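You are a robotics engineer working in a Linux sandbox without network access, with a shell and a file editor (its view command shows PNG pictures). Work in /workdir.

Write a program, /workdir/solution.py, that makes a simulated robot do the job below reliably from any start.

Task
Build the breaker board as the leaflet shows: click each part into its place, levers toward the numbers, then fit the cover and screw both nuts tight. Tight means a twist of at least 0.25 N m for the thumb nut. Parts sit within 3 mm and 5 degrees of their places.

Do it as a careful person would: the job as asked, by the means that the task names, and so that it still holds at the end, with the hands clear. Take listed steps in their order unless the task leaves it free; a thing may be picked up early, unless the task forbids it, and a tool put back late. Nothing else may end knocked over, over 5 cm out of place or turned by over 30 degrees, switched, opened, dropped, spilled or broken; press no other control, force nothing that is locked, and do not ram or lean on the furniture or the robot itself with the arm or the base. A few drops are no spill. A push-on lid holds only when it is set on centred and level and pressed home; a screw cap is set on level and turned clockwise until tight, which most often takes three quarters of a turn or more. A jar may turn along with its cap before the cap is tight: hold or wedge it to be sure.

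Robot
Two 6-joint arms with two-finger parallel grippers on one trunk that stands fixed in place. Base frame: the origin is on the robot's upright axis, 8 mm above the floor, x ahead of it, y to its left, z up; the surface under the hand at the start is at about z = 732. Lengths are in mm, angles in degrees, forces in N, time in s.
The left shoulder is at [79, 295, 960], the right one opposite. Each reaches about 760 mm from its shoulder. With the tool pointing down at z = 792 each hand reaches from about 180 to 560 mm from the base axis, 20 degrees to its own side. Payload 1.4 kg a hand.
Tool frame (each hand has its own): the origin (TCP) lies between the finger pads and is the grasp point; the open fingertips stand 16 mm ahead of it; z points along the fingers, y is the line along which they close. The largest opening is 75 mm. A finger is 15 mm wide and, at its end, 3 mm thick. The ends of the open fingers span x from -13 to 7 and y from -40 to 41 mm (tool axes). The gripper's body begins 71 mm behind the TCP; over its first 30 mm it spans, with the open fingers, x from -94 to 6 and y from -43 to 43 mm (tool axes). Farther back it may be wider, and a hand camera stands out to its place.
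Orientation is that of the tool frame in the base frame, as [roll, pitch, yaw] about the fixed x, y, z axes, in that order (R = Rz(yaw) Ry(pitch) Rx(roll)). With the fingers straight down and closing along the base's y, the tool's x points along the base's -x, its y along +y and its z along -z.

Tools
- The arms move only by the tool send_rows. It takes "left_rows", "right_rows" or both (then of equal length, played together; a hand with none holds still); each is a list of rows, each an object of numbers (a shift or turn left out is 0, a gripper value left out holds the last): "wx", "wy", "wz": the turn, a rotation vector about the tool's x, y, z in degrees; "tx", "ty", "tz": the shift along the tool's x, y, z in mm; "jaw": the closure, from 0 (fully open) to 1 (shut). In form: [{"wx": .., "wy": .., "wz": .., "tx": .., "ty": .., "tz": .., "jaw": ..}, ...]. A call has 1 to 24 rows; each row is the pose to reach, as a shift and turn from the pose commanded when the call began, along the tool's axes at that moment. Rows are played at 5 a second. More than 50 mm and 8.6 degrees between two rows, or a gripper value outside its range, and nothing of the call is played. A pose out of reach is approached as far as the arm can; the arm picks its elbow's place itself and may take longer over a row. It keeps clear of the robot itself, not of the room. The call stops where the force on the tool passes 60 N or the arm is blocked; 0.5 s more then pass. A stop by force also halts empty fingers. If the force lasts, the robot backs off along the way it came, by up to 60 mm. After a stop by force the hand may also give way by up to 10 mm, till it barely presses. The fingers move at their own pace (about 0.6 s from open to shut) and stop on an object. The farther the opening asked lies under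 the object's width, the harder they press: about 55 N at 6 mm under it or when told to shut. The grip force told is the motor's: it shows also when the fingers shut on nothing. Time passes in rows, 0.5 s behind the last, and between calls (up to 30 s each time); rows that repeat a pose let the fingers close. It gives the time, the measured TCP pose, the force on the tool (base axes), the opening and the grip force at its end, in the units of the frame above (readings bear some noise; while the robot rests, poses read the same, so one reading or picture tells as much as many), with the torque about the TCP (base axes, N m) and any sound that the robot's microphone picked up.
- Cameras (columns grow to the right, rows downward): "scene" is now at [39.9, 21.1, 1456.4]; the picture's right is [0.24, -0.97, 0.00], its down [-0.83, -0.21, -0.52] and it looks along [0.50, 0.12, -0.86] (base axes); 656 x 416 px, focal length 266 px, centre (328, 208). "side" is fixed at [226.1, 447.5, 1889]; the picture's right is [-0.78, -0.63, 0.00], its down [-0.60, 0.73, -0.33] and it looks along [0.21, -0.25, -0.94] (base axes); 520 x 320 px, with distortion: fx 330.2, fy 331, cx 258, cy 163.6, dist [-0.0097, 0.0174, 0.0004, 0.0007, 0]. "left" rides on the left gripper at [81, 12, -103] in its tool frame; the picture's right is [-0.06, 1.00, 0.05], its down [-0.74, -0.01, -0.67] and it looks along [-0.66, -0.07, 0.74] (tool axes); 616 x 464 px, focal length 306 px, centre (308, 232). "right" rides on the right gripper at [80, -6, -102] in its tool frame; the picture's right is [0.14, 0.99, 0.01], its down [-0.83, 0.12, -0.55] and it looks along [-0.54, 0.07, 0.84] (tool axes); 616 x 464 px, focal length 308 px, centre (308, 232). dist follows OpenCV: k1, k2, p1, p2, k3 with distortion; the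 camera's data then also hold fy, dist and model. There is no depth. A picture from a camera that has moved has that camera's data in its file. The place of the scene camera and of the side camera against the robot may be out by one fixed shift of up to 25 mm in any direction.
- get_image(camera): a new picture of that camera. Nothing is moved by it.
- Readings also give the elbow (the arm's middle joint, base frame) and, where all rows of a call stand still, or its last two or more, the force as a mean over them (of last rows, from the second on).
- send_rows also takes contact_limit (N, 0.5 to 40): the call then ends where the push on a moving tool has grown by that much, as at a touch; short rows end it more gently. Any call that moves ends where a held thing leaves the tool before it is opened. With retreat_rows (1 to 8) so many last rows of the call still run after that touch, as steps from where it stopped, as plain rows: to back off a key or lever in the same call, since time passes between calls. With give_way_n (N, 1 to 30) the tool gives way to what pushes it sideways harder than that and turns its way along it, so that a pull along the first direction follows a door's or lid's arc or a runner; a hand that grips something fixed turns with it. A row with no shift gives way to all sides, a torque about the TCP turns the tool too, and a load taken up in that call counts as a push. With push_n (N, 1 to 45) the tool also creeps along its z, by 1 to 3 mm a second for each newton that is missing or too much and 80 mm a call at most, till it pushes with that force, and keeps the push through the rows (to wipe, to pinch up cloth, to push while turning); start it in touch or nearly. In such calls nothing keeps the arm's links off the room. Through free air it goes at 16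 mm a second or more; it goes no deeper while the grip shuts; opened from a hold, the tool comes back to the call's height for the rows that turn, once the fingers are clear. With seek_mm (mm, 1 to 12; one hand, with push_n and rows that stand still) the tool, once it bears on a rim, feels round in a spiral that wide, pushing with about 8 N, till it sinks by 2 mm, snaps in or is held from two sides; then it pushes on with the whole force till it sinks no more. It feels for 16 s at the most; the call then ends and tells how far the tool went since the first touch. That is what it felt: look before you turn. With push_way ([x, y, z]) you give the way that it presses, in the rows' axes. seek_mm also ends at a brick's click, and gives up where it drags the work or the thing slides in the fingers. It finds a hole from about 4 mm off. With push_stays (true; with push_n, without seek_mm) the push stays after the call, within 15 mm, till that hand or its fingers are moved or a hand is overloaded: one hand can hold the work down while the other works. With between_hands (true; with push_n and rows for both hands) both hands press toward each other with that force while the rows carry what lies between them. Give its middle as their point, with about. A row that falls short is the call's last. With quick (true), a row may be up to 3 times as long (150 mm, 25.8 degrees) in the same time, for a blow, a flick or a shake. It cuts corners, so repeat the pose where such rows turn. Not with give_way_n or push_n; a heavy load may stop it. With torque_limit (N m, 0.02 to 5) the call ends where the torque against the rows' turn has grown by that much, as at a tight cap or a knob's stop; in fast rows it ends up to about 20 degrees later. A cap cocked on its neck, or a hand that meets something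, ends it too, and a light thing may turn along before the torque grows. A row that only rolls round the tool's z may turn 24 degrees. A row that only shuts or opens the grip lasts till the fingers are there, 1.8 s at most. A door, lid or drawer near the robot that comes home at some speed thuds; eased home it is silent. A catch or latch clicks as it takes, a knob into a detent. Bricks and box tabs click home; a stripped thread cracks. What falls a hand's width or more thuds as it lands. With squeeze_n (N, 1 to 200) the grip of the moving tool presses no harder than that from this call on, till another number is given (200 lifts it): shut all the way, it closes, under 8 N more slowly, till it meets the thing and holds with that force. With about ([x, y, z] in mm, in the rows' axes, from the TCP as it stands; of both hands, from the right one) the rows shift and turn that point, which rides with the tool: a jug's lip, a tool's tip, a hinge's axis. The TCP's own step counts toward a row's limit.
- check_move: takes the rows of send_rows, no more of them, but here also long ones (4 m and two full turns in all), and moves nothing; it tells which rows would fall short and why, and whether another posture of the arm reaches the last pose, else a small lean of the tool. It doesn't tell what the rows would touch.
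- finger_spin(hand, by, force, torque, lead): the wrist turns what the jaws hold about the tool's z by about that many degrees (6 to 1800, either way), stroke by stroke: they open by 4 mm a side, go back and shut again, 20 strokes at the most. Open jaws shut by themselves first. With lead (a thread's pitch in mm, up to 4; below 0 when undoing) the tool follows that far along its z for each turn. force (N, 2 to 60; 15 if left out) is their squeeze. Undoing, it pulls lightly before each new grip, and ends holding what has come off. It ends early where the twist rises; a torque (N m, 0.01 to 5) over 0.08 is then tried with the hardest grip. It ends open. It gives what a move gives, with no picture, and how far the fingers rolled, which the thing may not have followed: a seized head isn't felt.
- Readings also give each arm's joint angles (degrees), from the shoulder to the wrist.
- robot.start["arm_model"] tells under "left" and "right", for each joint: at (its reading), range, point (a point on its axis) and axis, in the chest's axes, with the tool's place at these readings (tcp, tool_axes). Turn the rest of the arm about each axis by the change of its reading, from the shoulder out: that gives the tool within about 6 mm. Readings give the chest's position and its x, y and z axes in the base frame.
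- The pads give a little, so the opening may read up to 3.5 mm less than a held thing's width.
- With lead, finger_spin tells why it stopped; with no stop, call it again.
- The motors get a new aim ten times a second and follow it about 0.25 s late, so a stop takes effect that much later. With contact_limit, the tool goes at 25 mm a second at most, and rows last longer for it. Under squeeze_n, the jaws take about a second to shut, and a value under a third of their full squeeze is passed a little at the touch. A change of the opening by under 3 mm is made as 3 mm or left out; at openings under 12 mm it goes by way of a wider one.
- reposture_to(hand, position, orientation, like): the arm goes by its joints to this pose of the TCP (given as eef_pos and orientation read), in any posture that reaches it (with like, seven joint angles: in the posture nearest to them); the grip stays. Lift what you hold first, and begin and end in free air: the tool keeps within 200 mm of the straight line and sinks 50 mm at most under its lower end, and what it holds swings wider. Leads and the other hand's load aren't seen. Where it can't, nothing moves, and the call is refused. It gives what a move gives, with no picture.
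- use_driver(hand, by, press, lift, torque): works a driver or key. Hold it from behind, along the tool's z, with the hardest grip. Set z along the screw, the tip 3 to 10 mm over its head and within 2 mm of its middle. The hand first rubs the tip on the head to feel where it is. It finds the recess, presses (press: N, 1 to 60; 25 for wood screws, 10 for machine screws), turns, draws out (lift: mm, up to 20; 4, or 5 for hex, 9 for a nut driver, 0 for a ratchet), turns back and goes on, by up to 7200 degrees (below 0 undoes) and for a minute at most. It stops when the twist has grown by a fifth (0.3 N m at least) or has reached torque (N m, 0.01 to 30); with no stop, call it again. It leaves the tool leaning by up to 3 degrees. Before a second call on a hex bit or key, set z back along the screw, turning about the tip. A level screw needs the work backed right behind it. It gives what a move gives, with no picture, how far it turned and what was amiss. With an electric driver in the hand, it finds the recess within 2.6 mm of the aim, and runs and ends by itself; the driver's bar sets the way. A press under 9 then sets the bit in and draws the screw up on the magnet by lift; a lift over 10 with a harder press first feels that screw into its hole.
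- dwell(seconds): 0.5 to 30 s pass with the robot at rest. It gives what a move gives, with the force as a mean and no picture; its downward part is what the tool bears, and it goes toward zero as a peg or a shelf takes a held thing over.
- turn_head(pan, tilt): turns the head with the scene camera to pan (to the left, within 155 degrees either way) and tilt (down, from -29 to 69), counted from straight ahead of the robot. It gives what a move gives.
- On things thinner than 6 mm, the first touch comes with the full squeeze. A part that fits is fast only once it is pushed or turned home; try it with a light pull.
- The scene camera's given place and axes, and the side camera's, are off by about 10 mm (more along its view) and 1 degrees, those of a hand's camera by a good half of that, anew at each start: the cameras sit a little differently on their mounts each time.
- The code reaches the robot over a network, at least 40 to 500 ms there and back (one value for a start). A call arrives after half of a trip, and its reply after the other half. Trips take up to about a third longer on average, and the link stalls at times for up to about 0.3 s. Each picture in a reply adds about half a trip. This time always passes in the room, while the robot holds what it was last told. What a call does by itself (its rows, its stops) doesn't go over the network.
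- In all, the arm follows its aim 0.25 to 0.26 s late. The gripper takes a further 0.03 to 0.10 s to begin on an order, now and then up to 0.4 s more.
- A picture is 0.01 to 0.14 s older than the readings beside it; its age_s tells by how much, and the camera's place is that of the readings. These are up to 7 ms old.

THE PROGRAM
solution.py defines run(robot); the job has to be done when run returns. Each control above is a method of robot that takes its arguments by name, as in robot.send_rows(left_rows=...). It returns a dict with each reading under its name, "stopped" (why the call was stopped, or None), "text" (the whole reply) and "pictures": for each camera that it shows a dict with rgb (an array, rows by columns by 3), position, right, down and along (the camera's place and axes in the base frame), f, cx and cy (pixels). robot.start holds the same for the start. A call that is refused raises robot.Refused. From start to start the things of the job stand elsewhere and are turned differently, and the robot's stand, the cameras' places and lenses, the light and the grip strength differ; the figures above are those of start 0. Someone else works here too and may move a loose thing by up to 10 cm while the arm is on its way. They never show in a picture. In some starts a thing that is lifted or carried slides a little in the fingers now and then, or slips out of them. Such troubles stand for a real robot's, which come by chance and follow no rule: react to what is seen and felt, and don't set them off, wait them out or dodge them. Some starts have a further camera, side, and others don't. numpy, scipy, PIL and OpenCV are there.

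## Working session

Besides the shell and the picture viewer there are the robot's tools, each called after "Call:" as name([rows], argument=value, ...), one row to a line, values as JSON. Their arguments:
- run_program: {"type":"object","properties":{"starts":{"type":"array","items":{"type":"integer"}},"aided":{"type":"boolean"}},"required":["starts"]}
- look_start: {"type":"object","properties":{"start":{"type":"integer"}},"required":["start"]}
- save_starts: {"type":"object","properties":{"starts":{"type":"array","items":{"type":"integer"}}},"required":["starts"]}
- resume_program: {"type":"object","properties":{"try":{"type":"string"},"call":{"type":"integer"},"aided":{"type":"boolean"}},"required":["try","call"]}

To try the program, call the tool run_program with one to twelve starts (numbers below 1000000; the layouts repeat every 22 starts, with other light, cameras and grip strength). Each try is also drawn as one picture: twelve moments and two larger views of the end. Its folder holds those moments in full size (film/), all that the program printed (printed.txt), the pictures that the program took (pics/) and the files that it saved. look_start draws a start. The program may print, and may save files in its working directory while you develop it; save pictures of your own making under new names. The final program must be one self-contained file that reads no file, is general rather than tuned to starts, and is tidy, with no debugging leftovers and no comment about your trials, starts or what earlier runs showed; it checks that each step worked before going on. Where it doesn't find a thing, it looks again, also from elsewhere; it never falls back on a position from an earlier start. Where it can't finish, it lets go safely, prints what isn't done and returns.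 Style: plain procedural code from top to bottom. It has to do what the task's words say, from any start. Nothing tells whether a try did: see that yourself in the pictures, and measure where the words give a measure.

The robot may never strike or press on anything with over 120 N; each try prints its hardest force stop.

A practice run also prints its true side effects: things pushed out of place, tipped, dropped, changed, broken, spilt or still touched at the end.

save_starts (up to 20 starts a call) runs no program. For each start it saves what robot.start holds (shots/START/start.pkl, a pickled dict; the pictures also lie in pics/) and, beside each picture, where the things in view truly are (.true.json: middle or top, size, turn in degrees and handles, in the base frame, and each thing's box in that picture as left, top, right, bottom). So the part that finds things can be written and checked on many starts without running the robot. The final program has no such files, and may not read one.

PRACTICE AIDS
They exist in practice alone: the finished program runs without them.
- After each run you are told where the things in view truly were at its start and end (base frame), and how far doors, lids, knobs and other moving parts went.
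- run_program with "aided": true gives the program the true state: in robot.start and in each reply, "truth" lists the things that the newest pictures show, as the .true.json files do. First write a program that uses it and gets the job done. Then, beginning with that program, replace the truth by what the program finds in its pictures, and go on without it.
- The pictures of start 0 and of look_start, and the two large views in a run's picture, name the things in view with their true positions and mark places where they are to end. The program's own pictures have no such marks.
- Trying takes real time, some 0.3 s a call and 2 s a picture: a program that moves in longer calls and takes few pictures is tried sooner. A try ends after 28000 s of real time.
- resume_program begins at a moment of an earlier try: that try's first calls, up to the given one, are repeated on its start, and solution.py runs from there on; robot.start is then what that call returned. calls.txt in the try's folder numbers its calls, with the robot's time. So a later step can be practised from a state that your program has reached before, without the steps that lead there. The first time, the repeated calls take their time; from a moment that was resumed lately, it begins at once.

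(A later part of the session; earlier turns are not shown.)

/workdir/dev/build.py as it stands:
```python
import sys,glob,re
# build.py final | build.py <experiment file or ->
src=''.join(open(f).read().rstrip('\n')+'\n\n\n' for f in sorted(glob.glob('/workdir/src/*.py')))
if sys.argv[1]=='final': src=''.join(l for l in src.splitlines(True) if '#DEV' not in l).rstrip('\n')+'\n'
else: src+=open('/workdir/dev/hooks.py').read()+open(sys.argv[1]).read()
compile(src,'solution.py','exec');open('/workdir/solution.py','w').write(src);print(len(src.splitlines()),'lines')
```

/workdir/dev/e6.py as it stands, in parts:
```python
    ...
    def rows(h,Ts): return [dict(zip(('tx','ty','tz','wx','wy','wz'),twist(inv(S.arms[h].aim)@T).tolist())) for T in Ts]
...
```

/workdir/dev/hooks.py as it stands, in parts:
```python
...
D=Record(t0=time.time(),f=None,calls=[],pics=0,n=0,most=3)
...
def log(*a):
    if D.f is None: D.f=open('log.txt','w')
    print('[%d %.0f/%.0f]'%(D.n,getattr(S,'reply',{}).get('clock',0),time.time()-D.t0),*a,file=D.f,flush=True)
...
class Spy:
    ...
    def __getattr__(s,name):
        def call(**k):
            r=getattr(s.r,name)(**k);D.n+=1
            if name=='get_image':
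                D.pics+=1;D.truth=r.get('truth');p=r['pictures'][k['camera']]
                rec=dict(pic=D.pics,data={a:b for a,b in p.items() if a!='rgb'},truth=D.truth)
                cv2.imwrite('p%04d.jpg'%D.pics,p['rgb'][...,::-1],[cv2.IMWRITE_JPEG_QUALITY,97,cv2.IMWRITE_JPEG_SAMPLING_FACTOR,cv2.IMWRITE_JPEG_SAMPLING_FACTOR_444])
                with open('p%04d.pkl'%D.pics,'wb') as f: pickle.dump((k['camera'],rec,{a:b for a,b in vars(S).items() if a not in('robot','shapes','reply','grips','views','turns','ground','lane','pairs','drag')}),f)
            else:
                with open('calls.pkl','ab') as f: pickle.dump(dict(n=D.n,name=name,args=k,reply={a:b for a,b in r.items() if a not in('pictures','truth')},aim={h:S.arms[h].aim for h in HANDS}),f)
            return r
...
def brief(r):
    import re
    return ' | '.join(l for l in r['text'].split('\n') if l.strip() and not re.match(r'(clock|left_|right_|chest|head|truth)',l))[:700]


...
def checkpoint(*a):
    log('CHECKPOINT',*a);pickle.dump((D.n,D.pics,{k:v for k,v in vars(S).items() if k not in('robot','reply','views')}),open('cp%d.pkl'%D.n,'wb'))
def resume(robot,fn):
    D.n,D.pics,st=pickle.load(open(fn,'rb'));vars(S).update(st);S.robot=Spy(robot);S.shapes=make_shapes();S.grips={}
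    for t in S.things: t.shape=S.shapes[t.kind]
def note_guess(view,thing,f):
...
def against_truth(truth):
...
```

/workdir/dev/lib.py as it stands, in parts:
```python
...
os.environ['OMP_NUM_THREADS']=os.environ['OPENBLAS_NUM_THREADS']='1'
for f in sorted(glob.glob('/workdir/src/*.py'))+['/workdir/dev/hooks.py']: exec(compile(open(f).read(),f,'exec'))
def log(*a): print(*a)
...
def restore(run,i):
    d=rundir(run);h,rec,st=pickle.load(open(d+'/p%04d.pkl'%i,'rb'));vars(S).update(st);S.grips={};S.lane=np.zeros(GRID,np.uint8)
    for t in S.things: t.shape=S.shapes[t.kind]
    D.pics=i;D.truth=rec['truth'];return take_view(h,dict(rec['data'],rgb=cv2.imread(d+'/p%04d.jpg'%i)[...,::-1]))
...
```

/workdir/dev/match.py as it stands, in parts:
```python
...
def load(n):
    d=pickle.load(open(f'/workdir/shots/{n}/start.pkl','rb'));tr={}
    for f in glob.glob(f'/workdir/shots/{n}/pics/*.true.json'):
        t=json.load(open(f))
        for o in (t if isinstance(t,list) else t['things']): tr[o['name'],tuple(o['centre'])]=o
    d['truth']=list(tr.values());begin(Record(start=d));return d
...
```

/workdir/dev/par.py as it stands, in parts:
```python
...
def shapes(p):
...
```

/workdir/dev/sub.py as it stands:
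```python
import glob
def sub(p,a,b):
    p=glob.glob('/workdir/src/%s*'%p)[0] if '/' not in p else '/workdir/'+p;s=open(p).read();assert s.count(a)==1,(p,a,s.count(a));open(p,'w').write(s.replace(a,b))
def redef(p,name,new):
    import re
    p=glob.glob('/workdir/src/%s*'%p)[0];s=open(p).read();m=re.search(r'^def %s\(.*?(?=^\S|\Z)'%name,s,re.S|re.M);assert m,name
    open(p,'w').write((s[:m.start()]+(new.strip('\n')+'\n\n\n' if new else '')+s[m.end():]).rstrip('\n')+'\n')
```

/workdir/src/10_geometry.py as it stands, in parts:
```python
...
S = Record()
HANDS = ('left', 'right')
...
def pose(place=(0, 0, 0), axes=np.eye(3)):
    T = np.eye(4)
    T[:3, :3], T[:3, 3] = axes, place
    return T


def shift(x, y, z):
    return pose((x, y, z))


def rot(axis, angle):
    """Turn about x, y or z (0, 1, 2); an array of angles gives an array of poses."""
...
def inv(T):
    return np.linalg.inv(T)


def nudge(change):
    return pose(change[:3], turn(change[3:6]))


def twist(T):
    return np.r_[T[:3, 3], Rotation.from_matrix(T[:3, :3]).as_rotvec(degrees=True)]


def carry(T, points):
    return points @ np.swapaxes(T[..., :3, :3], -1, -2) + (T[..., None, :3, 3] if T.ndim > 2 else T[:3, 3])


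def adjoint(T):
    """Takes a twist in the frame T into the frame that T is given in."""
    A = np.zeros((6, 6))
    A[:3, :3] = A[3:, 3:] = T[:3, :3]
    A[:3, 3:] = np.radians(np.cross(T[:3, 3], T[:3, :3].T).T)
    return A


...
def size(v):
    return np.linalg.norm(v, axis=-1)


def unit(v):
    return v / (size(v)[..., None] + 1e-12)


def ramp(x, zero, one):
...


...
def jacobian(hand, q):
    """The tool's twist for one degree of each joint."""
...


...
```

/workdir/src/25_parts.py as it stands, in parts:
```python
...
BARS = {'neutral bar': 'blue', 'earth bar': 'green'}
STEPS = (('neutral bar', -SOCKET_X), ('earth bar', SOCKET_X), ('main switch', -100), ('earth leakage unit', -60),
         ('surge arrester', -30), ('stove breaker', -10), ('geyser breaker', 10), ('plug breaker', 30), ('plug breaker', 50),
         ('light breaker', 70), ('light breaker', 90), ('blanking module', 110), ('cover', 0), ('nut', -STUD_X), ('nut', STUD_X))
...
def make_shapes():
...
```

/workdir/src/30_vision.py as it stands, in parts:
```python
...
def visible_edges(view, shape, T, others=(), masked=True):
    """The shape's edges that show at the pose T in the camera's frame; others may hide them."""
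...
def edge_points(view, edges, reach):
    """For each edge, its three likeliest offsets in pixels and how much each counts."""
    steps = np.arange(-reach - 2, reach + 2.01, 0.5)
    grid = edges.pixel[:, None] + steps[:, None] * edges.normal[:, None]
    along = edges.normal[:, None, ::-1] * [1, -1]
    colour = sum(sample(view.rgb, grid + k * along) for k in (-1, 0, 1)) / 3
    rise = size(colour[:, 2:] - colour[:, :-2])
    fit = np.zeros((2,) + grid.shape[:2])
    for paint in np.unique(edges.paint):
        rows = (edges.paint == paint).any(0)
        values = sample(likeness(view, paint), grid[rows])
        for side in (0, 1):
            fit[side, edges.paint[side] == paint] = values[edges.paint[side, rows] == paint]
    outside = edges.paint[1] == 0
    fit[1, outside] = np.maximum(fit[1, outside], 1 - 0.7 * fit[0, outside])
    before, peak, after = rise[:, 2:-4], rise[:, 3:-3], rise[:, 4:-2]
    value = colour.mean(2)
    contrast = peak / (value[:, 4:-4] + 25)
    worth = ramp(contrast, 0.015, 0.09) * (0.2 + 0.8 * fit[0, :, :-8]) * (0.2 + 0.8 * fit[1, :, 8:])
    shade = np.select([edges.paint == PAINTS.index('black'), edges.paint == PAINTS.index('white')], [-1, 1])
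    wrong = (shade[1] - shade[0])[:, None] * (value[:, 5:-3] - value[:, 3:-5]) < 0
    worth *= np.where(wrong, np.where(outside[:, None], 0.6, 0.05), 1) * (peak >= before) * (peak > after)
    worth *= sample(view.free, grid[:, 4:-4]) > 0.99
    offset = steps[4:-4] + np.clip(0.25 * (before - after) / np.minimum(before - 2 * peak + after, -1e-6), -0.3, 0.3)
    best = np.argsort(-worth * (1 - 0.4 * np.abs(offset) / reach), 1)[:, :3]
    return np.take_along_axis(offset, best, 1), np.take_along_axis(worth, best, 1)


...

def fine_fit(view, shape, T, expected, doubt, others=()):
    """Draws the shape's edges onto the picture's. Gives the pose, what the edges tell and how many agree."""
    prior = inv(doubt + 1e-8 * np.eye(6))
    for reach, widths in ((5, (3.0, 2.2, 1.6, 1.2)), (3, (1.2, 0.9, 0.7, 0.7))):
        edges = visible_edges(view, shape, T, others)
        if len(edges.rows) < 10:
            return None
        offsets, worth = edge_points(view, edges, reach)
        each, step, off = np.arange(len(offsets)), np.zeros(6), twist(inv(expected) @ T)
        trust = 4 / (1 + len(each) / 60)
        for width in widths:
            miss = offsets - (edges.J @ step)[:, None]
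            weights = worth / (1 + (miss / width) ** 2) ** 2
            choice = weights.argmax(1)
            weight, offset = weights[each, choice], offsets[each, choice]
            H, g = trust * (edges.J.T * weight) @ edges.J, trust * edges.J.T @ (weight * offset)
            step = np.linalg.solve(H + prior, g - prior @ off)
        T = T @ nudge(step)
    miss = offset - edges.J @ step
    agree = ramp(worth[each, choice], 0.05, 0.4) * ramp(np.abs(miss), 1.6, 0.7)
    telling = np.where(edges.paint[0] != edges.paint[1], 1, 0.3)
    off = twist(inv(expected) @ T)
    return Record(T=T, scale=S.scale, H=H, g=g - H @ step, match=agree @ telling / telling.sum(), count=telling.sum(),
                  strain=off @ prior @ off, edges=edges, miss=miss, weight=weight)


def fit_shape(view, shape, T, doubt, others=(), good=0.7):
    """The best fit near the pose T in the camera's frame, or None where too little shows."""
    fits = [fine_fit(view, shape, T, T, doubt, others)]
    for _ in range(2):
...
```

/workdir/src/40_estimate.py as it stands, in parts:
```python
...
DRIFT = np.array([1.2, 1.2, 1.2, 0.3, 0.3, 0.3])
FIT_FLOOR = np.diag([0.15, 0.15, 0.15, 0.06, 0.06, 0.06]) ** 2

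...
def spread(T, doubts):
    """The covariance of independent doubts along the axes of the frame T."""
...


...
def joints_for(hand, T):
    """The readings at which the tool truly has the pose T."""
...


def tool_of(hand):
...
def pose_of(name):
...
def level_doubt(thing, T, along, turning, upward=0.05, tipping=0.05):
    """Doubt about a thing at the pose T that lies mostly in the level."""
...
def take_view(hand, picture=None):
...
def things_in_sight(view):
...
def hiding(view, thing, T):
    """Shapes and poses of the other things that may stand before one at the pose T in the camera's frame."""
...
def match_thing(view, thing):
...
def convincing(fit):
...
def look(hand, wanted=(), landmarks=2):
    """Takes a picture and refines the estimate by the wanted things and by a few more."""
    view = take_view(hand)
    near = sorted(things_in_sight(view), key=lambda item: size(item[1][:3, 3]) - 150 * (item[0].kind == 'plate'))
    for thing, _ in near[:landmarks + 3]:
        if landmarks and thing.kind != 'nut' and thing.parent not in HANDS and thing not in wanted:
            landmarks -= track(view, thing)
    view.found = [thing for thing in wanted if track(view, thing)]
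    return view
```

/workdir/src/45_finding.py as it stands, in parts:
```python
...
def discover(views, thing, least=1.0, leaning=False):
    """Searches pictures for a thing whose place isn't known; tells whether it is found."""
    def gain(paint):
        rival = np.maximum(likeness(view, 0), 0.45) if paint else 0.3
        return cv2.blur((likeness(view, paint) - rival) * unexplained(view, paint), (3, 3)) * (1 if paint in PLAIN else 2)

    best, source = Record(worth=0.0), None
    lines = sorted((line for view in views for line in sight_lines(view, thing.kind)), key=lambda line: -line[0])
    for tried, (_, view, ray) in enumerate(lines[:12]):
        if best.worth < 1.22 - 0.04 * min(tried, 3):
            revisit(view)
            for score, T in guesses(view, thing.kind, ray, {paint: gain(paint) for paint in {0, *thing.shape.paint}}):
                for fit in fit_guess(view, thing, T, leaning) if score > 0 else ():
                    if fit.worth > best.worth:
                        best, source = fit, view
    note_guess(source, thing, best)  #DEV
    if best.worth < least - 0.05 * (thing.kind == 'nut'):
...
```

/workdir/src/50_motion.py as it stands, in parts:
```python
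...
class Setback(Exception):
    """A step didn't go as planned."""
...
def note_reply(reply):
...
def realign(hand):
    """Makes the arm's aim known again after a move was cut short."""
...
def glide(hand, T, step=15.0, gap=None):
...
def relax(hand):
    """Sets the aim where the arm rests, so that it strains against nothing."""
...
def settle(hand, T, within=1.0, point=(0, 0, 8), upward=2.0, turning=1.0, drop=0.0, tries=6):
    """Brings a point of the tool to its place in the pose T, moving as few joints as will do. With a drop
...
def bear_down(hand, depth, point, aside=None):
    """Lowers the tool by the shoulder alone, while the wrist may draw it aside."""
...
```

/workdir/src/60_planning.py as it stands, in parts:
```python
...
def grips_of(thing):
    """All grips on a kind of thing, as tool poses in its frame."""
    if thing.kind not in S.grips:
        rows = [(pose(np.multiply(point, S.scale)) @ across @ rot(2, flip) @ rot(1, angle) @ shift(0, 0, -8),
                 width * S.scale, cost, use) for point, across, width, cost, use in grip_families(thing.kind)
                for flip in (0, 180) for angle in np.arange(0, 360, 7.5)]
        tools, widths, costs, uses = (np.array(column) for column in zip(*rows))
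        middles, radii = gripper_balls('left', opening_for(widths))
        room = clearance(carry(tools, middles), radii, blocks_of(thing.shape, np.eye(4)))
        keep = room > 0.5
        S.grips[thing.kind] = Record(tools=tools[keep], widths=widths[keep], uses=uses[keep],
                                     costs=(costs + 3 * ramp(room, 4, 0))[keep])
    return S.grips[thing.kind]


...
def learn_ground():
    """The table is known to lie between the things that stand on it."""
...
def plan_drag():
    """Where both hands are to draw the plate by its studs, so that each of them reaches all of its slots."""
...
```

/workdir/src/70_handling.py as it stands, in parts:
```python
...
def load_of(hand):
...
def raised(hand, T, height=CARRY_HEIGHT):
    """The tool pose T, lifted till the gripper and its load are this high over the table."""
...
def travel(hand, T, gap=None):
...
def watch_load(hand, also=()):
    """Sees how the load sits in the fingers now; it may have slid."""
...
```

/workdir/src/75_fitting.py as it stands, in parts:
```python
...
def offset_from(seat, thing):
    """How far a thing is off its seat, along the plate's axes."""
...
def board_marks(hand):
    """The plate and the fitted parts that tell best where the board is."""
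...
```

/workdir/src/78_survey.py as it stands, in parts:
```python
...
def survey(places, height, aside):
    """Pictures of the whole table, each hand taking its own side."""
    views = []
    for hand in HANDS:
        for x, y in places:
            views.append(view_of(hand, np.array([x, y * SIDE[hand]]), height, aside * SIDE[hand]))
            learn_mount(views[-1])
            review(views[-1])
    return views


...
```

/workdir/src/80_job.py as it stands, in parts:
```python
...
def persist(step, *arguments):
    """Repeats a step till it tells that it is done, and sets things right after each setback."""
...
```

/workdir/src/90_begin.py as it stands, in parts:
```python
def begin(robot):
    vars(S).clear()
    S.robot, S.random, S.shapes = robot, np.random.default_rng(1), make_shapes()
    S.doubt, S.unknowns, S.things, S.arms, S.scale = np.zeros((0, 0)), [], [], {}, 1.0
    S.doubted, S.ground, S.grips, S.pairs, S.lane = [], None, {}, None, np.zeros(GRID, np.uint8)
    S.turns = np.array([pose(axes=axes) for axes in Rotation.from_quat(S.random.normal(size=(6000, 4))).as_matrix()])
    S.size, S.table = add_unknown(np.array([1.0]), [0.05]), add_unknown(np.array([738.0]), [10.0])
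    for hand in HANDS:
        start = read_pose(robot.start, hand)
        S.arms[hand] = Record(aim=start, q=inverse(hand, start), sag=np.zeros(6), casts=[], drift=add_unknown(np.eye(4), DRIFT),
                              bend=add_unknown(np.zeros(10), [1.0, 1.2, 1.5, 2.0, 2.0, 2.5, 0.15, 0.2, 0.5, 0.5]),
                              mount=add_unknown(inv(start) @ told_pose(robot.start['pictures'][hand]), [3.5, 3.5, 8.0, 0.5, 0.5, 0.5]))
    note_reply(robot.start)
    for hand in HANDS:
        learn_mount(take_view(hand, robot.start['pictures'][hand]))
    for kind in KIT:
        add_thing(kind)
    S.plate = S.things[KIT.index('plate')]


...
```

View /workdir/v/a.png

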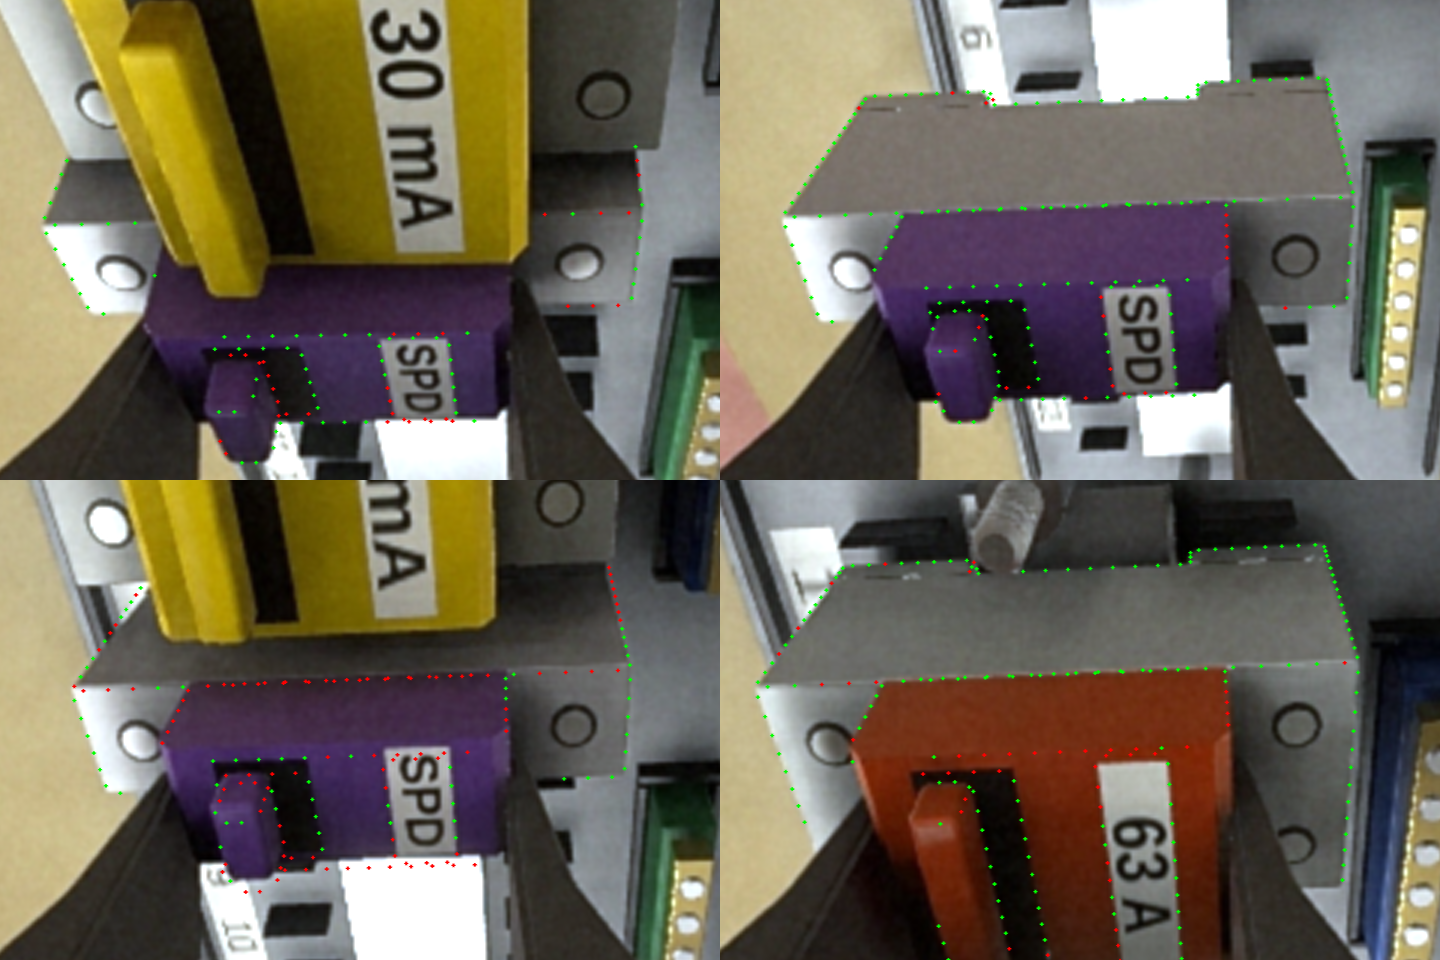

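```bash
cd /workdir && cp src/30_vision.py /tmp/30_old.py && cat > /tmp/e.py <<'E'
exec(open('/workdir/dev/sub.py').read())
redef('30','fine_fit','''
def fine_fit(view, shape, T, expected, doubt, others=()):
    """Draws the shape's edges onto the picture's. Gives the pose, what the edges tell and how many agree."""
    doubt = doubt + 1e-8 * np.eye(6)
    prior = inv(doubt)
    for reach, starts, widths in ((8, 24, (3.0, 2.2, 1.6, 1.2, 1.2)), (3, 1, (1.2, 0.9, 0.7, 0.7))):
        edges = visible_edges(view, shape, T, others)
        if len(edges.rows) < 10:
            return None
        offsets, worth = edge_points(view, edges, reach)
        each, off = np.arange(len(offsets)), twist(inv(expected) @ T)
        steps = S.random.normal(size=(starts, 6)) @ np.linalg.cholesky(doubt).T
        steps *= np.minimum(1, np.linspace(0, reach, starts) / np.abs(steps @ edges.J.T).max(1))[:, None]
        trust = 4 / (1 + len(each) / 60)
        for width in widths:
            weights = worth / (1 + ((offsets - (steps @ edges.J.T)[..., None]) / width) ** 2) ** 2
            choice, weight = weights.argmax(2), weights.max(2)
            H, g = trust * (edges.J.T * weight[:, None]) @ edges.J, trust * (weight * offsets[each, choice]) @ edges.J
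            steps = np.linalg.solve(H + prior, (g - prior @ off)[..., None])[..., 0]
        best = np.argmax(trust * weight.sum(1) - 0.5 * ((steps + off) @ prior * (steps + off)).sum(1))
        step, choice, weight, H, g = (rows[best] for rows in (steps, choice, weight, H, g))
        T = T @ nudge(step)
    miss = offsets[each, choice] - edges.J @ step
    agree = ramp(worth[each, choice], 0.05, 0.4) * ramp(np.abs(miss), 1.6, 0.7)
    telling = np.where(edges.paint[0] != edges.paint[1], 1, 0.3)
    off = twist(inv(expected) @ T)
    return Record(T=T, scale=S.scale, H=H, g=g - H @ step, match=agree @ telling / telling.sum(), count=telling.sum(),
                  strain=off @ prior @ off, edges=edges, weight=weight)
''')
sub('30','its three likeliest offsets','its likeliest offsets')
sub('30','1)[:, :3]\n    return np.take','1)[:, :2 + reach // 3]\n    return np.take')
E
python3 /tmp/e.py; cat > dev/bench.py <<'E'
exec(open('/workdir/dev/lib.py').read())
import collections,time
if sys.argv[1]=='old': exec(open('/tmp/30_old.py').read())
R=collections.defaultdict(list);rg=np.random.default_rng(0)
for i in list(range(36,507,4)):
    v=restore('025_start2',i);t=load_of(v.hand);v.table=(*v.table[:2],v.table[2]*.6)
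    ts=[('held '+('nut' if t.kind=='nut' else 'bar' if 'bar' in t.kind else 'mod'),t)] if t else []
    near=sorted(things_in_sight(v),key=lambda it:size(it[1][:3,3]))
    ts+=[('loose '+('nut' if x.kind=='nut' else ''),x) for x,T in near if x.parent=='table' and x is not S.plate][:2]
    for name,t in ts:
        f0=match_thing(v,t)
        if not convincing(f0) or f0.count<35: continue
        dbt=spread(inv(t.place.value),[3,.4,3,.7,5,.7]) if t.parent in HANDS else level_doubt(t,t.place.value,5,3,2,.5)
        T=f0.T@nudge(rg.multivariate_normal(np.zeros(6),dbt));t0=time.time()
        f=fit_shape(v,t.shape,T,3*dbt+9*FIT_FLOOR,hiding(v,t,T));dt=time.time()-t0
        good=f is not None and size(carry(f.T,t.shape.middle)-carry(f0.T,t.shape.middle))<(1.5 if t.parent in HANDS else 3)
        far=f0.T@pose(inv(pose_of(t))[:3,:3]@(rot(2,rg.uniform(0,360))[:3,0]*rg.uniform(45,90)))
        fp=t.parent=='table' and convincing(fit_shape(v,t.shape,far,dbt+9*FIT_FLOOR,hiding(v,t,far)))
        R[name].append((good and convincing(f),not good and convincing(f),fp,dt))
for n,r in sorted(R.items()): print(sys.argv[1],n,len(r),'right/wrong/ghost/time',np.mean(r,0))
E
python3 dev/bench.py old & python3 dev/bench.py new; wait
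```

```text
new held bar 7 right/wrong/ghost/time [0.71 0.14 0.   0.05]
new held mod 67 right/wrong/ghost/time [0.99 0.01 0.   0.04]
new held nut 2 right/wrong/ghost/time [0.5  0.   0.   0.04]
new loose  130 right/wrong/ghost/time [0.93 0.07 0.02 0.03]
new loose nut 16 right/wrong/ghost/time [0.62 0.38 0.   0.02]
old held bar 7 right/wrong/ghost/time [0.71 0.14 0.   0.04]
old held mod 67 right/wrong/ghost/time [0.96 0.04 0.   0.06]
old held nut 2 right/wrong/ghost/time [0.5  0.   0.   0.05]
old loose  130 right/wrong/ghost/time [0.93 0.06 0.01 0.04]
old loose nut 15 right/wrong/ghost/time [0.53 0.47 0.   0.03]
```

```bash
cd /workdir && grep -e guess -e FOUND runs/025_start2/log.txt | head -30 | cut -c1-100;  grep -e guess -e FOUND runs/025_start0/log.txt | head -22 | cut -c1-100; python3 dev/show.py 025_start2 0.5 5 raw 1-10 18-22
```

```text
[21 37/28]     guess 10 plate w1.39 m0.94 p0.93 sh0.99 n750
[21 37/30]     guess 10 main switch w1.25 m0.88 p0.81 sh0.94 n149
[21 37/31]     guess 10 earth leakage unit w1.43 m0.98 p0.96 sh1.00 n182
[21 37/32]     guess 10 surge arrester w1.27 m0.87 p0.85 sh0.96 n169
[21 37/34]     guess 10 geyser breaker w1.15 m0.89 p0.84 sh0.83 n134
[21 37/37]     guess 10 plug breaker w1.13 m0.75 p0.82 sh1.00 n118
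[21 37/40]     guess 10 plug breaker w1.26 m0.85 p0.85 sh1.00 n193
[21 37/42]     guess 10 stove breaker w1.20 m0.82 p0.82 sh0.98 n145
[21 37/45]     guess 10 neutral bar w1.07 m0.75 p0.70 sh1.00 n112
[21 37/46]     guess 10 earth bar w1.33 m0.97 p0.79 sh1.00 n111
[21 37/49]     guess 10 cover w1.14 m0.70 p0.71 sh0.79 n297
[21 37/53]     guess 10 light breaker w1.29 m0.95 p0.93 sh1.00 n163
[21 37/60]     guess 10 light breaker w0.78 m0.60 p0.60 sh1.00 n169
[21 37/61]     guess 10 blanking module w1.29 m0.95 p0.92 sh1.00 n159
[21 37/62]     guess 10 nut w1.14 m0.82 p0.77 sh1.00 n61
[21 37/63]     guess 10 nut w1.08 m0.76 p0.76 sh1.00 n62
[50 121/123]     guess 24 neutral bar w1.29 m0.96 p0.72 sh1.00 n117
[50 121/129]     guess 24 light breaker w0.60 m0.33 p0.93 sh0.89 n126
[50 121/131]     guess 24 nut w1.20 m0.86 p0.81 sh1.00 n61
[50 121/138]     guess 24 light breaker w0.63 m0.36 p0.92 sh0.89 n126
[50 121/145]     guess 24 light breaker w0.71 m0.36 p0.97 sh0.99 n139
[50 121/151]     guess 24 light breaker w0.63 m0.36 p0.92 sh0.89 n126
[50 121/151] FOUND ['light breaker']
[78 196/204]     guess 34 light breaker w1.18 m0.93 p0.91 sh0.88 n115
[78 196/205] FOUND []
[78 196/205] FOUND []
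[90 222/224]     guess 36 nut w1.18 m0.87 p0.75 sh1.00 n62
[90 222/224] FOUND []
[205 415/406] FOUND []
[547 964/990] FOUND []
[20 30/26]     guess 10 plate w1.29 m0.85 p0.88 sh1.00 n724
[20 30/26]     guess 10 main switch w1.29 m0.92 p0.79 sh0.98 n154
[20 30/27]     guess 10 earth leakage unit w1.21 m0.80 p0.85 sh1.00 n232
[20 30/28]     guess 10 surge arrester w1.28 m0.86 p0.87 sh1.00 n190
[20 30/34]     guess 10 geyser breaker w1.07 m0.69 p0.84 sh1.00 n117
[20 30/36]     guess 10 plug breaker w1.28 m0.88 p0.85 sh1.00 n201
[20 30/37]     guess 10 plug breaker w1.32 m0.90 p0.89 sh1.00 n203
[20 30/38]     guess 10 stove breaker w1.27 m0.87 p0.84 sh1.00 n207
[20 30/39]     guess 10 neutral bar w1.19 m0.84 p0.89 sh0.90 n111
[20 30/40]     guess 10 earth bar w1.30 m0.89 p0.89 sh1.00 n129
[20 30/43]     guess 10 cover w1.15 m0.70 p0.71 sh0.95 n386
[20 30/48]     guess 10 light breaker w1.26 m0.93 p0.90 sh1.00 n158
[20 30/53]     guess 10 light breaker w1.24 m0.95 p0.99 sh0.88 n136
[20 30/55]     guess 10 blanking module w1.24 m0.95 p0.84 sh1.00 n158
[20 30/56]     guess 10 nut w1.21 m0.82 p0.91 sh1.00 n61
[48 106/112]     guess 24 geyser breaker w1.28 m0.86 p0.89 sh1.00 n180
[48 106/114]     guess 24 nut w1.28 m0.89 p0.92 sh1.00 n64
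[48 106/114] FOUND []
[138 251/243]     guess 48 neutral bar w1.12 m0.73 p0.84 sh1.00 n157
[138 251/243] FOUND []
```

View /workdir/v/a.png

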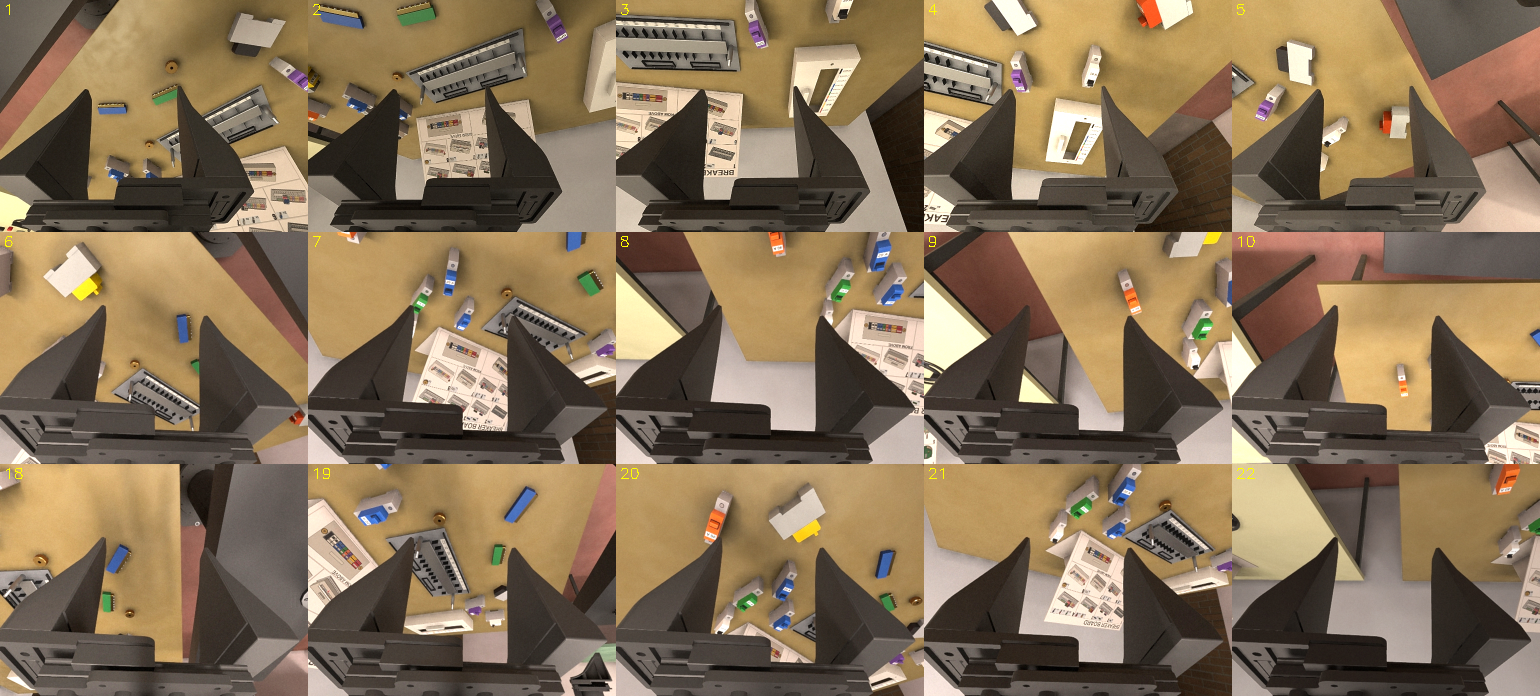

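```bash
cd /workdir && python3 - <<'E'
import json,glob,collections
N=collections.Counter()
for s in range(22):
    seen={}
    for f in glob.glob('shots/%d/pics/*.true.json'%s):
        j=json.load(open(f));j=j if isinstance(j,list) else j.get('things',j)
        for t in j: seen[t['name']]=t
    N.update(seen.keys())
print(N)
E
cat dev/pl.sh dev/plan.py; tail -30 runs/025_start2/printed.txt | cut -c1-300
```

```text
Counter({'breaker board back plate': 22, 'breaker board cover': 22, 'main switch': 22, 'earth leakage unit': 22, 'surge arrester': 22, 'stove circuit breaker': 22, 'geyser circuit breaker': 22, 'plug circuit breaker': 22, 'light circuit breaker': 22, 'blanking module': 22, 'neutral bar': 22, 'earth bar': 22, 'thumb nut': 22})
(python3 dev/plan.py v/a.png 0 1 2 3 4 5 6 7 8 9 10 & python3 dev/plan.py v/b.png 11 12 13 14 15 16 17 18 19 20 21; wait) 2>&1 | sort -n | cut -c1-420
exec(open('/workdir/dev/lib.py').read())
import json
L=json.load(open('/workdir/dev/layouts.json'))
def setup(n):
    d=pickle.load(open(f'/workdir/shots/{n}/start.pkl','rb'));d['truth']=L[str(n)];begin(Record(start=d))
    p=[t for t in d['truth'] if 'plate' in t['name']][0];S.scale=p['size'][0]/300;S.size.value[:]=S.scale;S.table.value[:]=p['foot_top_z'][0]
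    from_truth();S.plate=the('plate');learn_ground()
def put(t,T): t.place.value=inv(pose_of('table'))@T
def tilt(t,p): return int(round(np.degrees(np.arccos(np.clip(-(pose_of(t)@grips_of(t).tools[p.grip])[2,2],-1,1)))))
def snap():
    im=np.full(GRID+(3,),60,np.uint8);im[S.ground>0]=(110,140,170);im[S.lane>0]//=2
    for t in S.things:
        c=dict(red=(0,0,220),yellow=(0,220,230),purple=(200,0,150),orange=(0,130,255),green=(0,170,0),blue=(220,60,0),white=(255,255,255),black=(0,0,0),plate=(130,130,130),cover=(220,220,220),nut=(0,200,255))[MODULES[t.kind][0] if t.kind in MODULES else BARS.get(t.kind,t.kind)]
        fill(im,cells(outline(t)),c)
    return im.transpose(1,0,2)[::-1,::-1][60:270,40:410]
OUT=[];D.long=False;D.most=0
def log(*a):
    if a[0]=='PLAN' and not('!' in a[1] and int(a[1].split(':')[1].split()[0])<10): OUT.append(a[1])
def checkpoint(*a): pass
def rake(hand,t,hold,tip,way): put(t,pose(way)@pose_of(t))
def draw(t,grips,end):
    put(t,end)
    if t is S.plate: OUT.append('|PLATE %s %.0f %s|'%(end[:2,3],bearing(end[:3,0]),[x.kind for x in things_in(S.lane)] or ''));ims.append(snap())
def pick(hand,t,grip): t.parent,t.grip,t.place.value=hand,grip,inv(grips_of(t).tools[grip])
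def put_down(hand,spot): t=load_of(hand);t.parent='table';put(t,spot)
def pass_over(giver,seats):
    t=load_of(giver);c,g,_=plan_passing(t,seats);OUT.append('(%.0f)'%c);pick(OTHER[giver],t,g)
def click_in(hand,seat): t=load_of(hand);t.parent,t.place.value=S.plate,seat
thread_on=click_in;tighten=lambda t:True;ims=[]
def whole():
    try:
        S.drag=plan_drag();persist(bring_plate)
        for k,x in STEPS: persist(advance,k,x)
    except Setback as e: OUT.append('FAIL '+str(e));ims.append(snap())
if __name__=='__main__':
  for n in map(int,sys.argv[2:]):
    setup(n);t0=time.time();OUT.clear();whole();print('%d:'%n,' '.join(OUT),'%.0fs'%(time.time()-t0),flush=True)
  ims+=[ims[0]*0]*(-len(ims)%4);cv2.imwrite(sys.argv[1],np.vstack([np.hstack(ims[i:i+4]) for i in range(0,len(ims),4)]))
```

```bash
cd /workdir && cat > /tmp/e.py <<'E'
exec(open('/workdir/dev/sub.py').read())
sub('60','''    if thing.kind not in S.grips:
''','''    key = 'bar' if thing.kind in BARS else thing.kind
    if key not in S.grips:
''')
sub('60','''        S.grips[thing.kind] = Record(tools=tools[keep], widths=widths[keep], uses=uses[keep],
                                     costs=(costs + 3 * ramp(room, 4, 0))[keep])
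    return S.grips[thing.kind]''','''        S.grips[key] = Record(tools=tools[keep], widths=widths[keep], uses=uses[keep], costs=(costs + 3 * ramp(room, 4, 0))[keep])
    return S.grips[key]''')
sub('78','''    views = []
    for place in near:''','''    views = S.first_views if S.ground is None else []
    for place in near:''')
sub('90','''S.doubted, S.ground, S.grips, S.pairs, S.lane = [], None,''','''S.doubted, S.first_views, S.ground, S.grips, S.pairs, S.lane = [], [], None,''')
sub('40','''    view = take_view(hand)
    near = sorted''','''    view = take_view(hand)
    view.table = np.multiply(view.table, [1, 1, SHADE])
    near = sorted''')
sub('40','''FIT_FLOOR = np''','''SHADE = 0.6
FIT_FLOOR = np''')
sub('45','lines[:12]','lines[:12 if least > 1 else 40]')
sub('dev/hooks.py',"'grips','views',","'grips','first_views',")
sub('dev/hooks.py',"'reply','views')","'reply','first_views')")
sub('dev/hooks.py',"S.shapes=make_shapes();S.grips={}","S.shapes=make_shapes();S.grips={};S.pairs=None")
sub('dev/hooks.py',"    for t in S.things: t.shape=S.shapes[t.kind]","    for t in S.things: t.shape=S.shapes[t.kind];t.tried=0.")
E
python3 /tmp/e.py; python3 - <<'E'
import json
L=json.load(open('/workdir/dev/layouts.json'))
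print({k:round([t for t in v if 'plate' in t['name']][0]['size'][0]/300,2) for k,v in L.items()})
E
time bash dev/pl.sh
```

```text
{'0': 1.02, '1': 0.96, '2': 1.02, '3': 1.0, '4': 0.96, '5': 0.98, '6': 0.94, '7': 0.92, '8': 0.94, '9': 1.08, '10': 1.01, '11': 0.94, '12': 1.05, '13': 0.96, '14': 0.93, '15': 0.96, '16': 0.98, '17': 0.94, '18': 1.06, '19': 1.03, '20': 1.04, '21': 0.93, '22': 1.02, '23': 0.96}
0: nut>l15:8 plur>l38:12 neul>l22:24 |PLATE [355.  50.] -80 | neul!l15:12 (8) earb!r8:17 (14) maiw>l30:12 earl>r45:12 gey >r60:17 ligb>r60:18 blan>l0:20 blan>l45:13 cov>l52:21 nut~r62:13 nut!r30:16 13s
1: sura>l8:8 nut>l8:10 earb>r0:23 |PLATE [355.  25.] -80 | neul!l15:12 (8) earb!r15:11 (7) maiw>l15:26 maiw>l30:15 earl>r30:37 earl>r30:15 stob>r45:14 gey >l8:9 plur!r7:12 ligb>r30:10 blan>l7:26 blan>l45:13 cov>l0:18 14s
2: nut>l0:8 earb>l0:18 neul>r15:20 nut>l38:13 |PLATE [355.   0.] -90 | neul!r30:10 (5) (5) maiw>l0:17 maiw>l45:9 earl>r30:17 gey >r38:11 plur>r52:11 ligb>r60:13 blan>l23:17 cov>l52:23 nut!l23:13 12s
3: nut>r15:9 plur>r30:12 earb>r0:27 |PLATE [330. -25.] -80 | neul!l15:16 (16) earb!r0:13 (9) maiw>r23:26 maiw>l45:11 earl>l0:21 earl>l45:10 plur>r38:11 ligb>r38:11 blan>l8:24 blan>l38:15 cov>l15:16 nut!r15:11 nut!r23:13 14s
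4: nut>l8:9 neul>l0:25 gey >r45:12 earb>r0:31 |PLATE [380.   0.] -90 | neul!l0:14 (11) earb!r15:14 (8) maiw>r45:30 maiw>l52:15 earl>l38:12 sura>r60:18 stob>r38:16 plur>r38:11 blan>l38:15 cov>l38:21 cov!l15:10 13s
5: nut>r15:9 earb>r0:27 maiw>l45:13 neul>l8:24 |PLATE [330.   0.] -90 | neul!r38:10 (4) earb!r15:11 (7) earl>l8:19 earl>l45:10 sura>r30:14 stob>r30:14 gey >l38:11 blan>l45:13 cov>l60:30 12s
6: stob>l8:10 nut>l8:11 nut>r8:10 earb>r0:25 |PLATE [355.   0.] -100 | neul!r0:13 (13) earb!r15:14 (8) maiw>r8:24 maiw>r30:12 earl>l45:15 plur>r52:12 plur>r52:12 ligb>r45:11 blan>l8:23 blan>l45:15 cov>l52:28 cov!r23:12 15s
7: blan>r23:24 neul>r0:22 earb~r24:4 earb>l8:24 |PLATE [330.   0.] -100 | neul!r15:17 (18) earb!l0:12 (13) maiw>l0:17 maiw>l45:10 earl>r30:13 gey >r7:10 plur>r30:11 blan>r30:14 cov>l52:27 cov!l0:11 nut!r23:16 nut>l45:25 nut!r8:10 15s
8: nut>r0:8 neul>l0:24 earb>r15:26 nut>l23:11 |PLATE [380.   0.] -100 | neul!l0:17 (11) earb!r8:14 (10) maiw>l45:35 maiw>l45:18 earl>r45:42 earl>l45:15 ligb>r52:14 blan>l38:15 cov>l30:21 cov!l23:11 16s
9: nut>r8:8 neul>l38:23 ligb>l38:12 earb>l22:18 |PLATE [355.   0.] -90 | neul!l8:10 (6) (4) maiw>l45:9 earl>r45:11 sura>r52:15 stob>r38:11 plur>r45:11 blan>l45:31 blan>l38:13 cov>l60:37 nut~r60:8 nut!r23:12 nut!r23:12 15s
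10: neul>r0:23 nut>r23:8 |PLATE [380. -25.] 90 | neul!r0:12 (8) gey >r52:14 earb~r54:18 earb!r45:14 (3) maiw>l8:23 maiw>l30:15 earl>r8:24 earl>r38:13 plur>r52:13 blan>l38:24 blan>l45:11 cov>l52:22 cov!l30:11 15s
11: nut>r0:8 nut>l8:9 earl>r45:15 neul>r22:24 earb>r22:44 |PLATE [405.   0.] -100 | neul!r22:11 (6) earb!r15:24 (17) maiw>l38:14 stob>r52:15 plur!r38:11 ligb>r52:14 blan>l8:24 blan>l38:16 cov>l45:25 cov!l23:14 13s
12: nut>l30:9 nut>r23:11 neul>l0:23 earb>l0:23 plur>r45:13 |PLATE [355.   0.] -90 | neul!l0:11 (8) earb!l30:10 (5) maiw>l0:19 maiw>l45:10 earl>r15:26 earl>r45:13 sura>r52:16 gey >r38:12 blan>l8:23 blan>l45:13 14s
13: neul>l0:21 earb>l22:25 nut>r8:11 |PLATE [380.   0.] -90 | neul!l15:12 (8) earb!l15:11 (7) maiw>l38:13 earl>r38:17 plur>r38:11 sura>r52:16 stob>r38:13 ligb>r52:12 ligb>r38:14 blan>l0:24 blan>l45:15 cov>l30:19 nut!r23:17 13s
14: nut>r8:8 stob>l8:9 nut>l0:8 earb>r0:23 |PLATE [330.   0.] -80 | neul!r0:13 (13) earb!r8:13 (9) maiw>l8:19 maiw>l45:11 earl>r45:11 sura>r23:11 ligb>r45:12 blan>l38:15 cov>l38:19 nut!l8:10 12s
15: ligb>l8:9 nut>l15:10 neul>r0:20 |PLATE [330.  25.] -100 | (5) earb!r15:12 (11) maiw~r51:10 maiw>r30:30 maiw>r30:12 earl>l38:11 plur>r0:9 plur>r23:10 blan>l45:13 cov~l61:9 cov>l45:18 12s
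16: nut>l30:11 stob>l23:11 nut>l23:13 ligb>r30:17 earb>l0:28 neul>r38:31 |PLATE [380.   0.] -80 | neul!r30:14 (6) earb!l38:12 (4) maiw>r45:14 earl>l45:13 plur>r52:12 blan>l0:24 blan>l30:14 cov>l45:25 cov!l23:10 nut!l30:16 14s
17: nut>r8:9 maiw>r0:35 |PLATE [355.  25.] -90 | neul!l15:17 (15) earb!r15:22 (19) maiw>r38:14 earl>l38:14 gey >r8:10 ligb>r45:11 blan>l38:29 blan>l45:13 cov>l30:18 nut~l59:9 nut!r23:17 nut>l45:22 19s
18: earb>l38:21 nut>r0:10 nut>l23:10 neul>r15:19 blan>l30:28 |PLATE [355. -25.] -100 | (4) (3) maiw>r8:25 maiw>r45:13 earl>l45:11 plur>r30:10 ligb>r45:11 ligb>l30:14 cov>l60:25 cov!l30:10 13s
19: earb>l15:20 blan>l23:19 neul>r15:24 |PLATE [355.   0.] -90 | neul!r30:10 (5) earb!l8:10 (6) maiw>l30:12 earl>r38:26 earl>l45:11 sura>l30:10 gey >r38:15 ligb>r15:9 ligb>r38:11 cov>l52:19 nut~r54:8 nut!r30:16 16s
20: nut>l38:10 neul>r15:24 earb>l8:23 |PLATE [355. -25.] -100 | (4) (3) maiw>l15:29 maiw>l45:14 earl>r52:44 earl>r38:15 sura>r8:10 gey >r15:9 ligb>r38:10 blan>l23:17 cov>l60:27 nut!l30:14 14s
21: nut>r8:8 earb>l0:22 blan>r38:20 neul>r15:31 sura>r45:16 |PLATE [355.  50.] -80 | neul!r15:13 (12) earb!l15:12 (8) maiw>l0:22 maiw>l45:11 earl>r45:15 gey >r30:12 plur>l38:11 ligb>l23:10 ligb>r52:13 cov>l52:31 cov>l38:19 nut!l23:16 17s
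real	2m40.693s
user	5m15.667s
sys	0m0.371s
```

```bash
cd /workdir && cat > dev/e30.py <<'E'
D.most=4
RG=np.random.default_rng(5)
def set_in(hand,seat):
    thing=load_of(hand);hx,hy=11*S.scale,7.4*S.scale+.8;lean=0
    def over(x,y,h): return pose_of(S.plate)@shift(x,y,h)@pose(seat[:3,3])@rot(0,lean)@pose(axes=seat[:3,:3])@inv(thing.place.value)
    def see(): watch_load(hand,board_marks(hand));return offset_from(seat,thing)
    travel(hand,raised(hand,over(10,0,0)));see()
    settle(hand,raised(hand,over(5,0,0)),3,upward=12,turning=1.5,tries=2)
    for n in range(30):
        foot=carry(thing.place.value,np.zeros(3))
        arc=(adjoint(inv(pose(foot,(inv(over(0,0,10))@pose_of(S.plate))[:3,:3])))@jacobian(hand,joints_for(hand,over(0,0,10))))[:3,1];arc=arc/arc[2]
        lean=-np.sign(arc[1])*(0,4)[n//3%2]*(n<12)
        x,y=(RG.uniform(-1,1),RG.uniform(-1.6,1.6)) if n<12 else RG.normal(size=2)*.3
        y+=(hx-hy)*arc[1]
        glide(hand,over(x+7*arc[0]+2*(n==0),y+7*arc[1],hx+8),10);n0=D.n
        for _ in range(4):
            see()
            if settle(hand,over(x,y,hx),0.8,foot,2.5,0.6,7,4)==0: break
        a=offset_from(seat,thing);R=dict(kind=thing.kind,hand=hand,lean=lean,arc=arc,above=a,calls=D.n-n0,px=a[0]-(a[2]-hx)*arc[0],py=a[1]-(a[2]-hy)*arc[1],pic=D.pics,seq=[])
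        bear_down(hand,a[2]-2.5,foot);m=see();R['seq'].append(('down',m));heard=''
        if m[2]>5.5:
            heard=push(hand,joints_for(hand,shift(0,0,-3)@tool_of(hand)),(2,4,4,4),foot)['text'];m=see();R['seq'].append(('push',m))
        if m[2]>5.5 and n%3==2:
            relax(hand);t0=S.reply['clock']
            r=note_reply(S.robot.send_rows(**{hand+'_rows':[{}]*2},push_n=7,seek_mm=5,push_way=(-tool_of(hand)[2,:3]).tolist()));heard=r['text'];log('SEEK',r['clock']-t0,brief(r))
            realign(hand);m=see();R['seq'].append(('seek',m))
        elif 5.5<m[2]<hx+.5*bool(lean)-.5:
            way=-pose_of(S.plate)[:2,:2]@[0,m[1]]
            bear_down(hand,4,foot,np.r_[way+unit(way)*2.5,0]);m=see();R['seq'].append(('slide',m))
        with open('trials.pkl','ab') as f: pickle.dump(R,f)
        if 'snap' in heard or (m[2]<5.5 and n>=12): D.heard=heard;return foot
        relax(hand);glide(hand,shift(0,0,hx+7-m[2])@tool_of(hand),6)
    raise Setback('no')
_push=push
def push(*a):
    r=dict(_push(*a));r['text']+=getattr(D,'heard','');D.heard='';return r
def build(undone):
    persist(find_all);against_truth(S.robot.start.get('truth'));learn_ground();S.drag=plan_drag();persist(bring_plate)
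    for s in STEPS[4:9]:
        if time.time()-D.t0<1900: persist(advance,*s)
E
python3 dev/build.py dev/e30.py
```

```text
2324 lines
```

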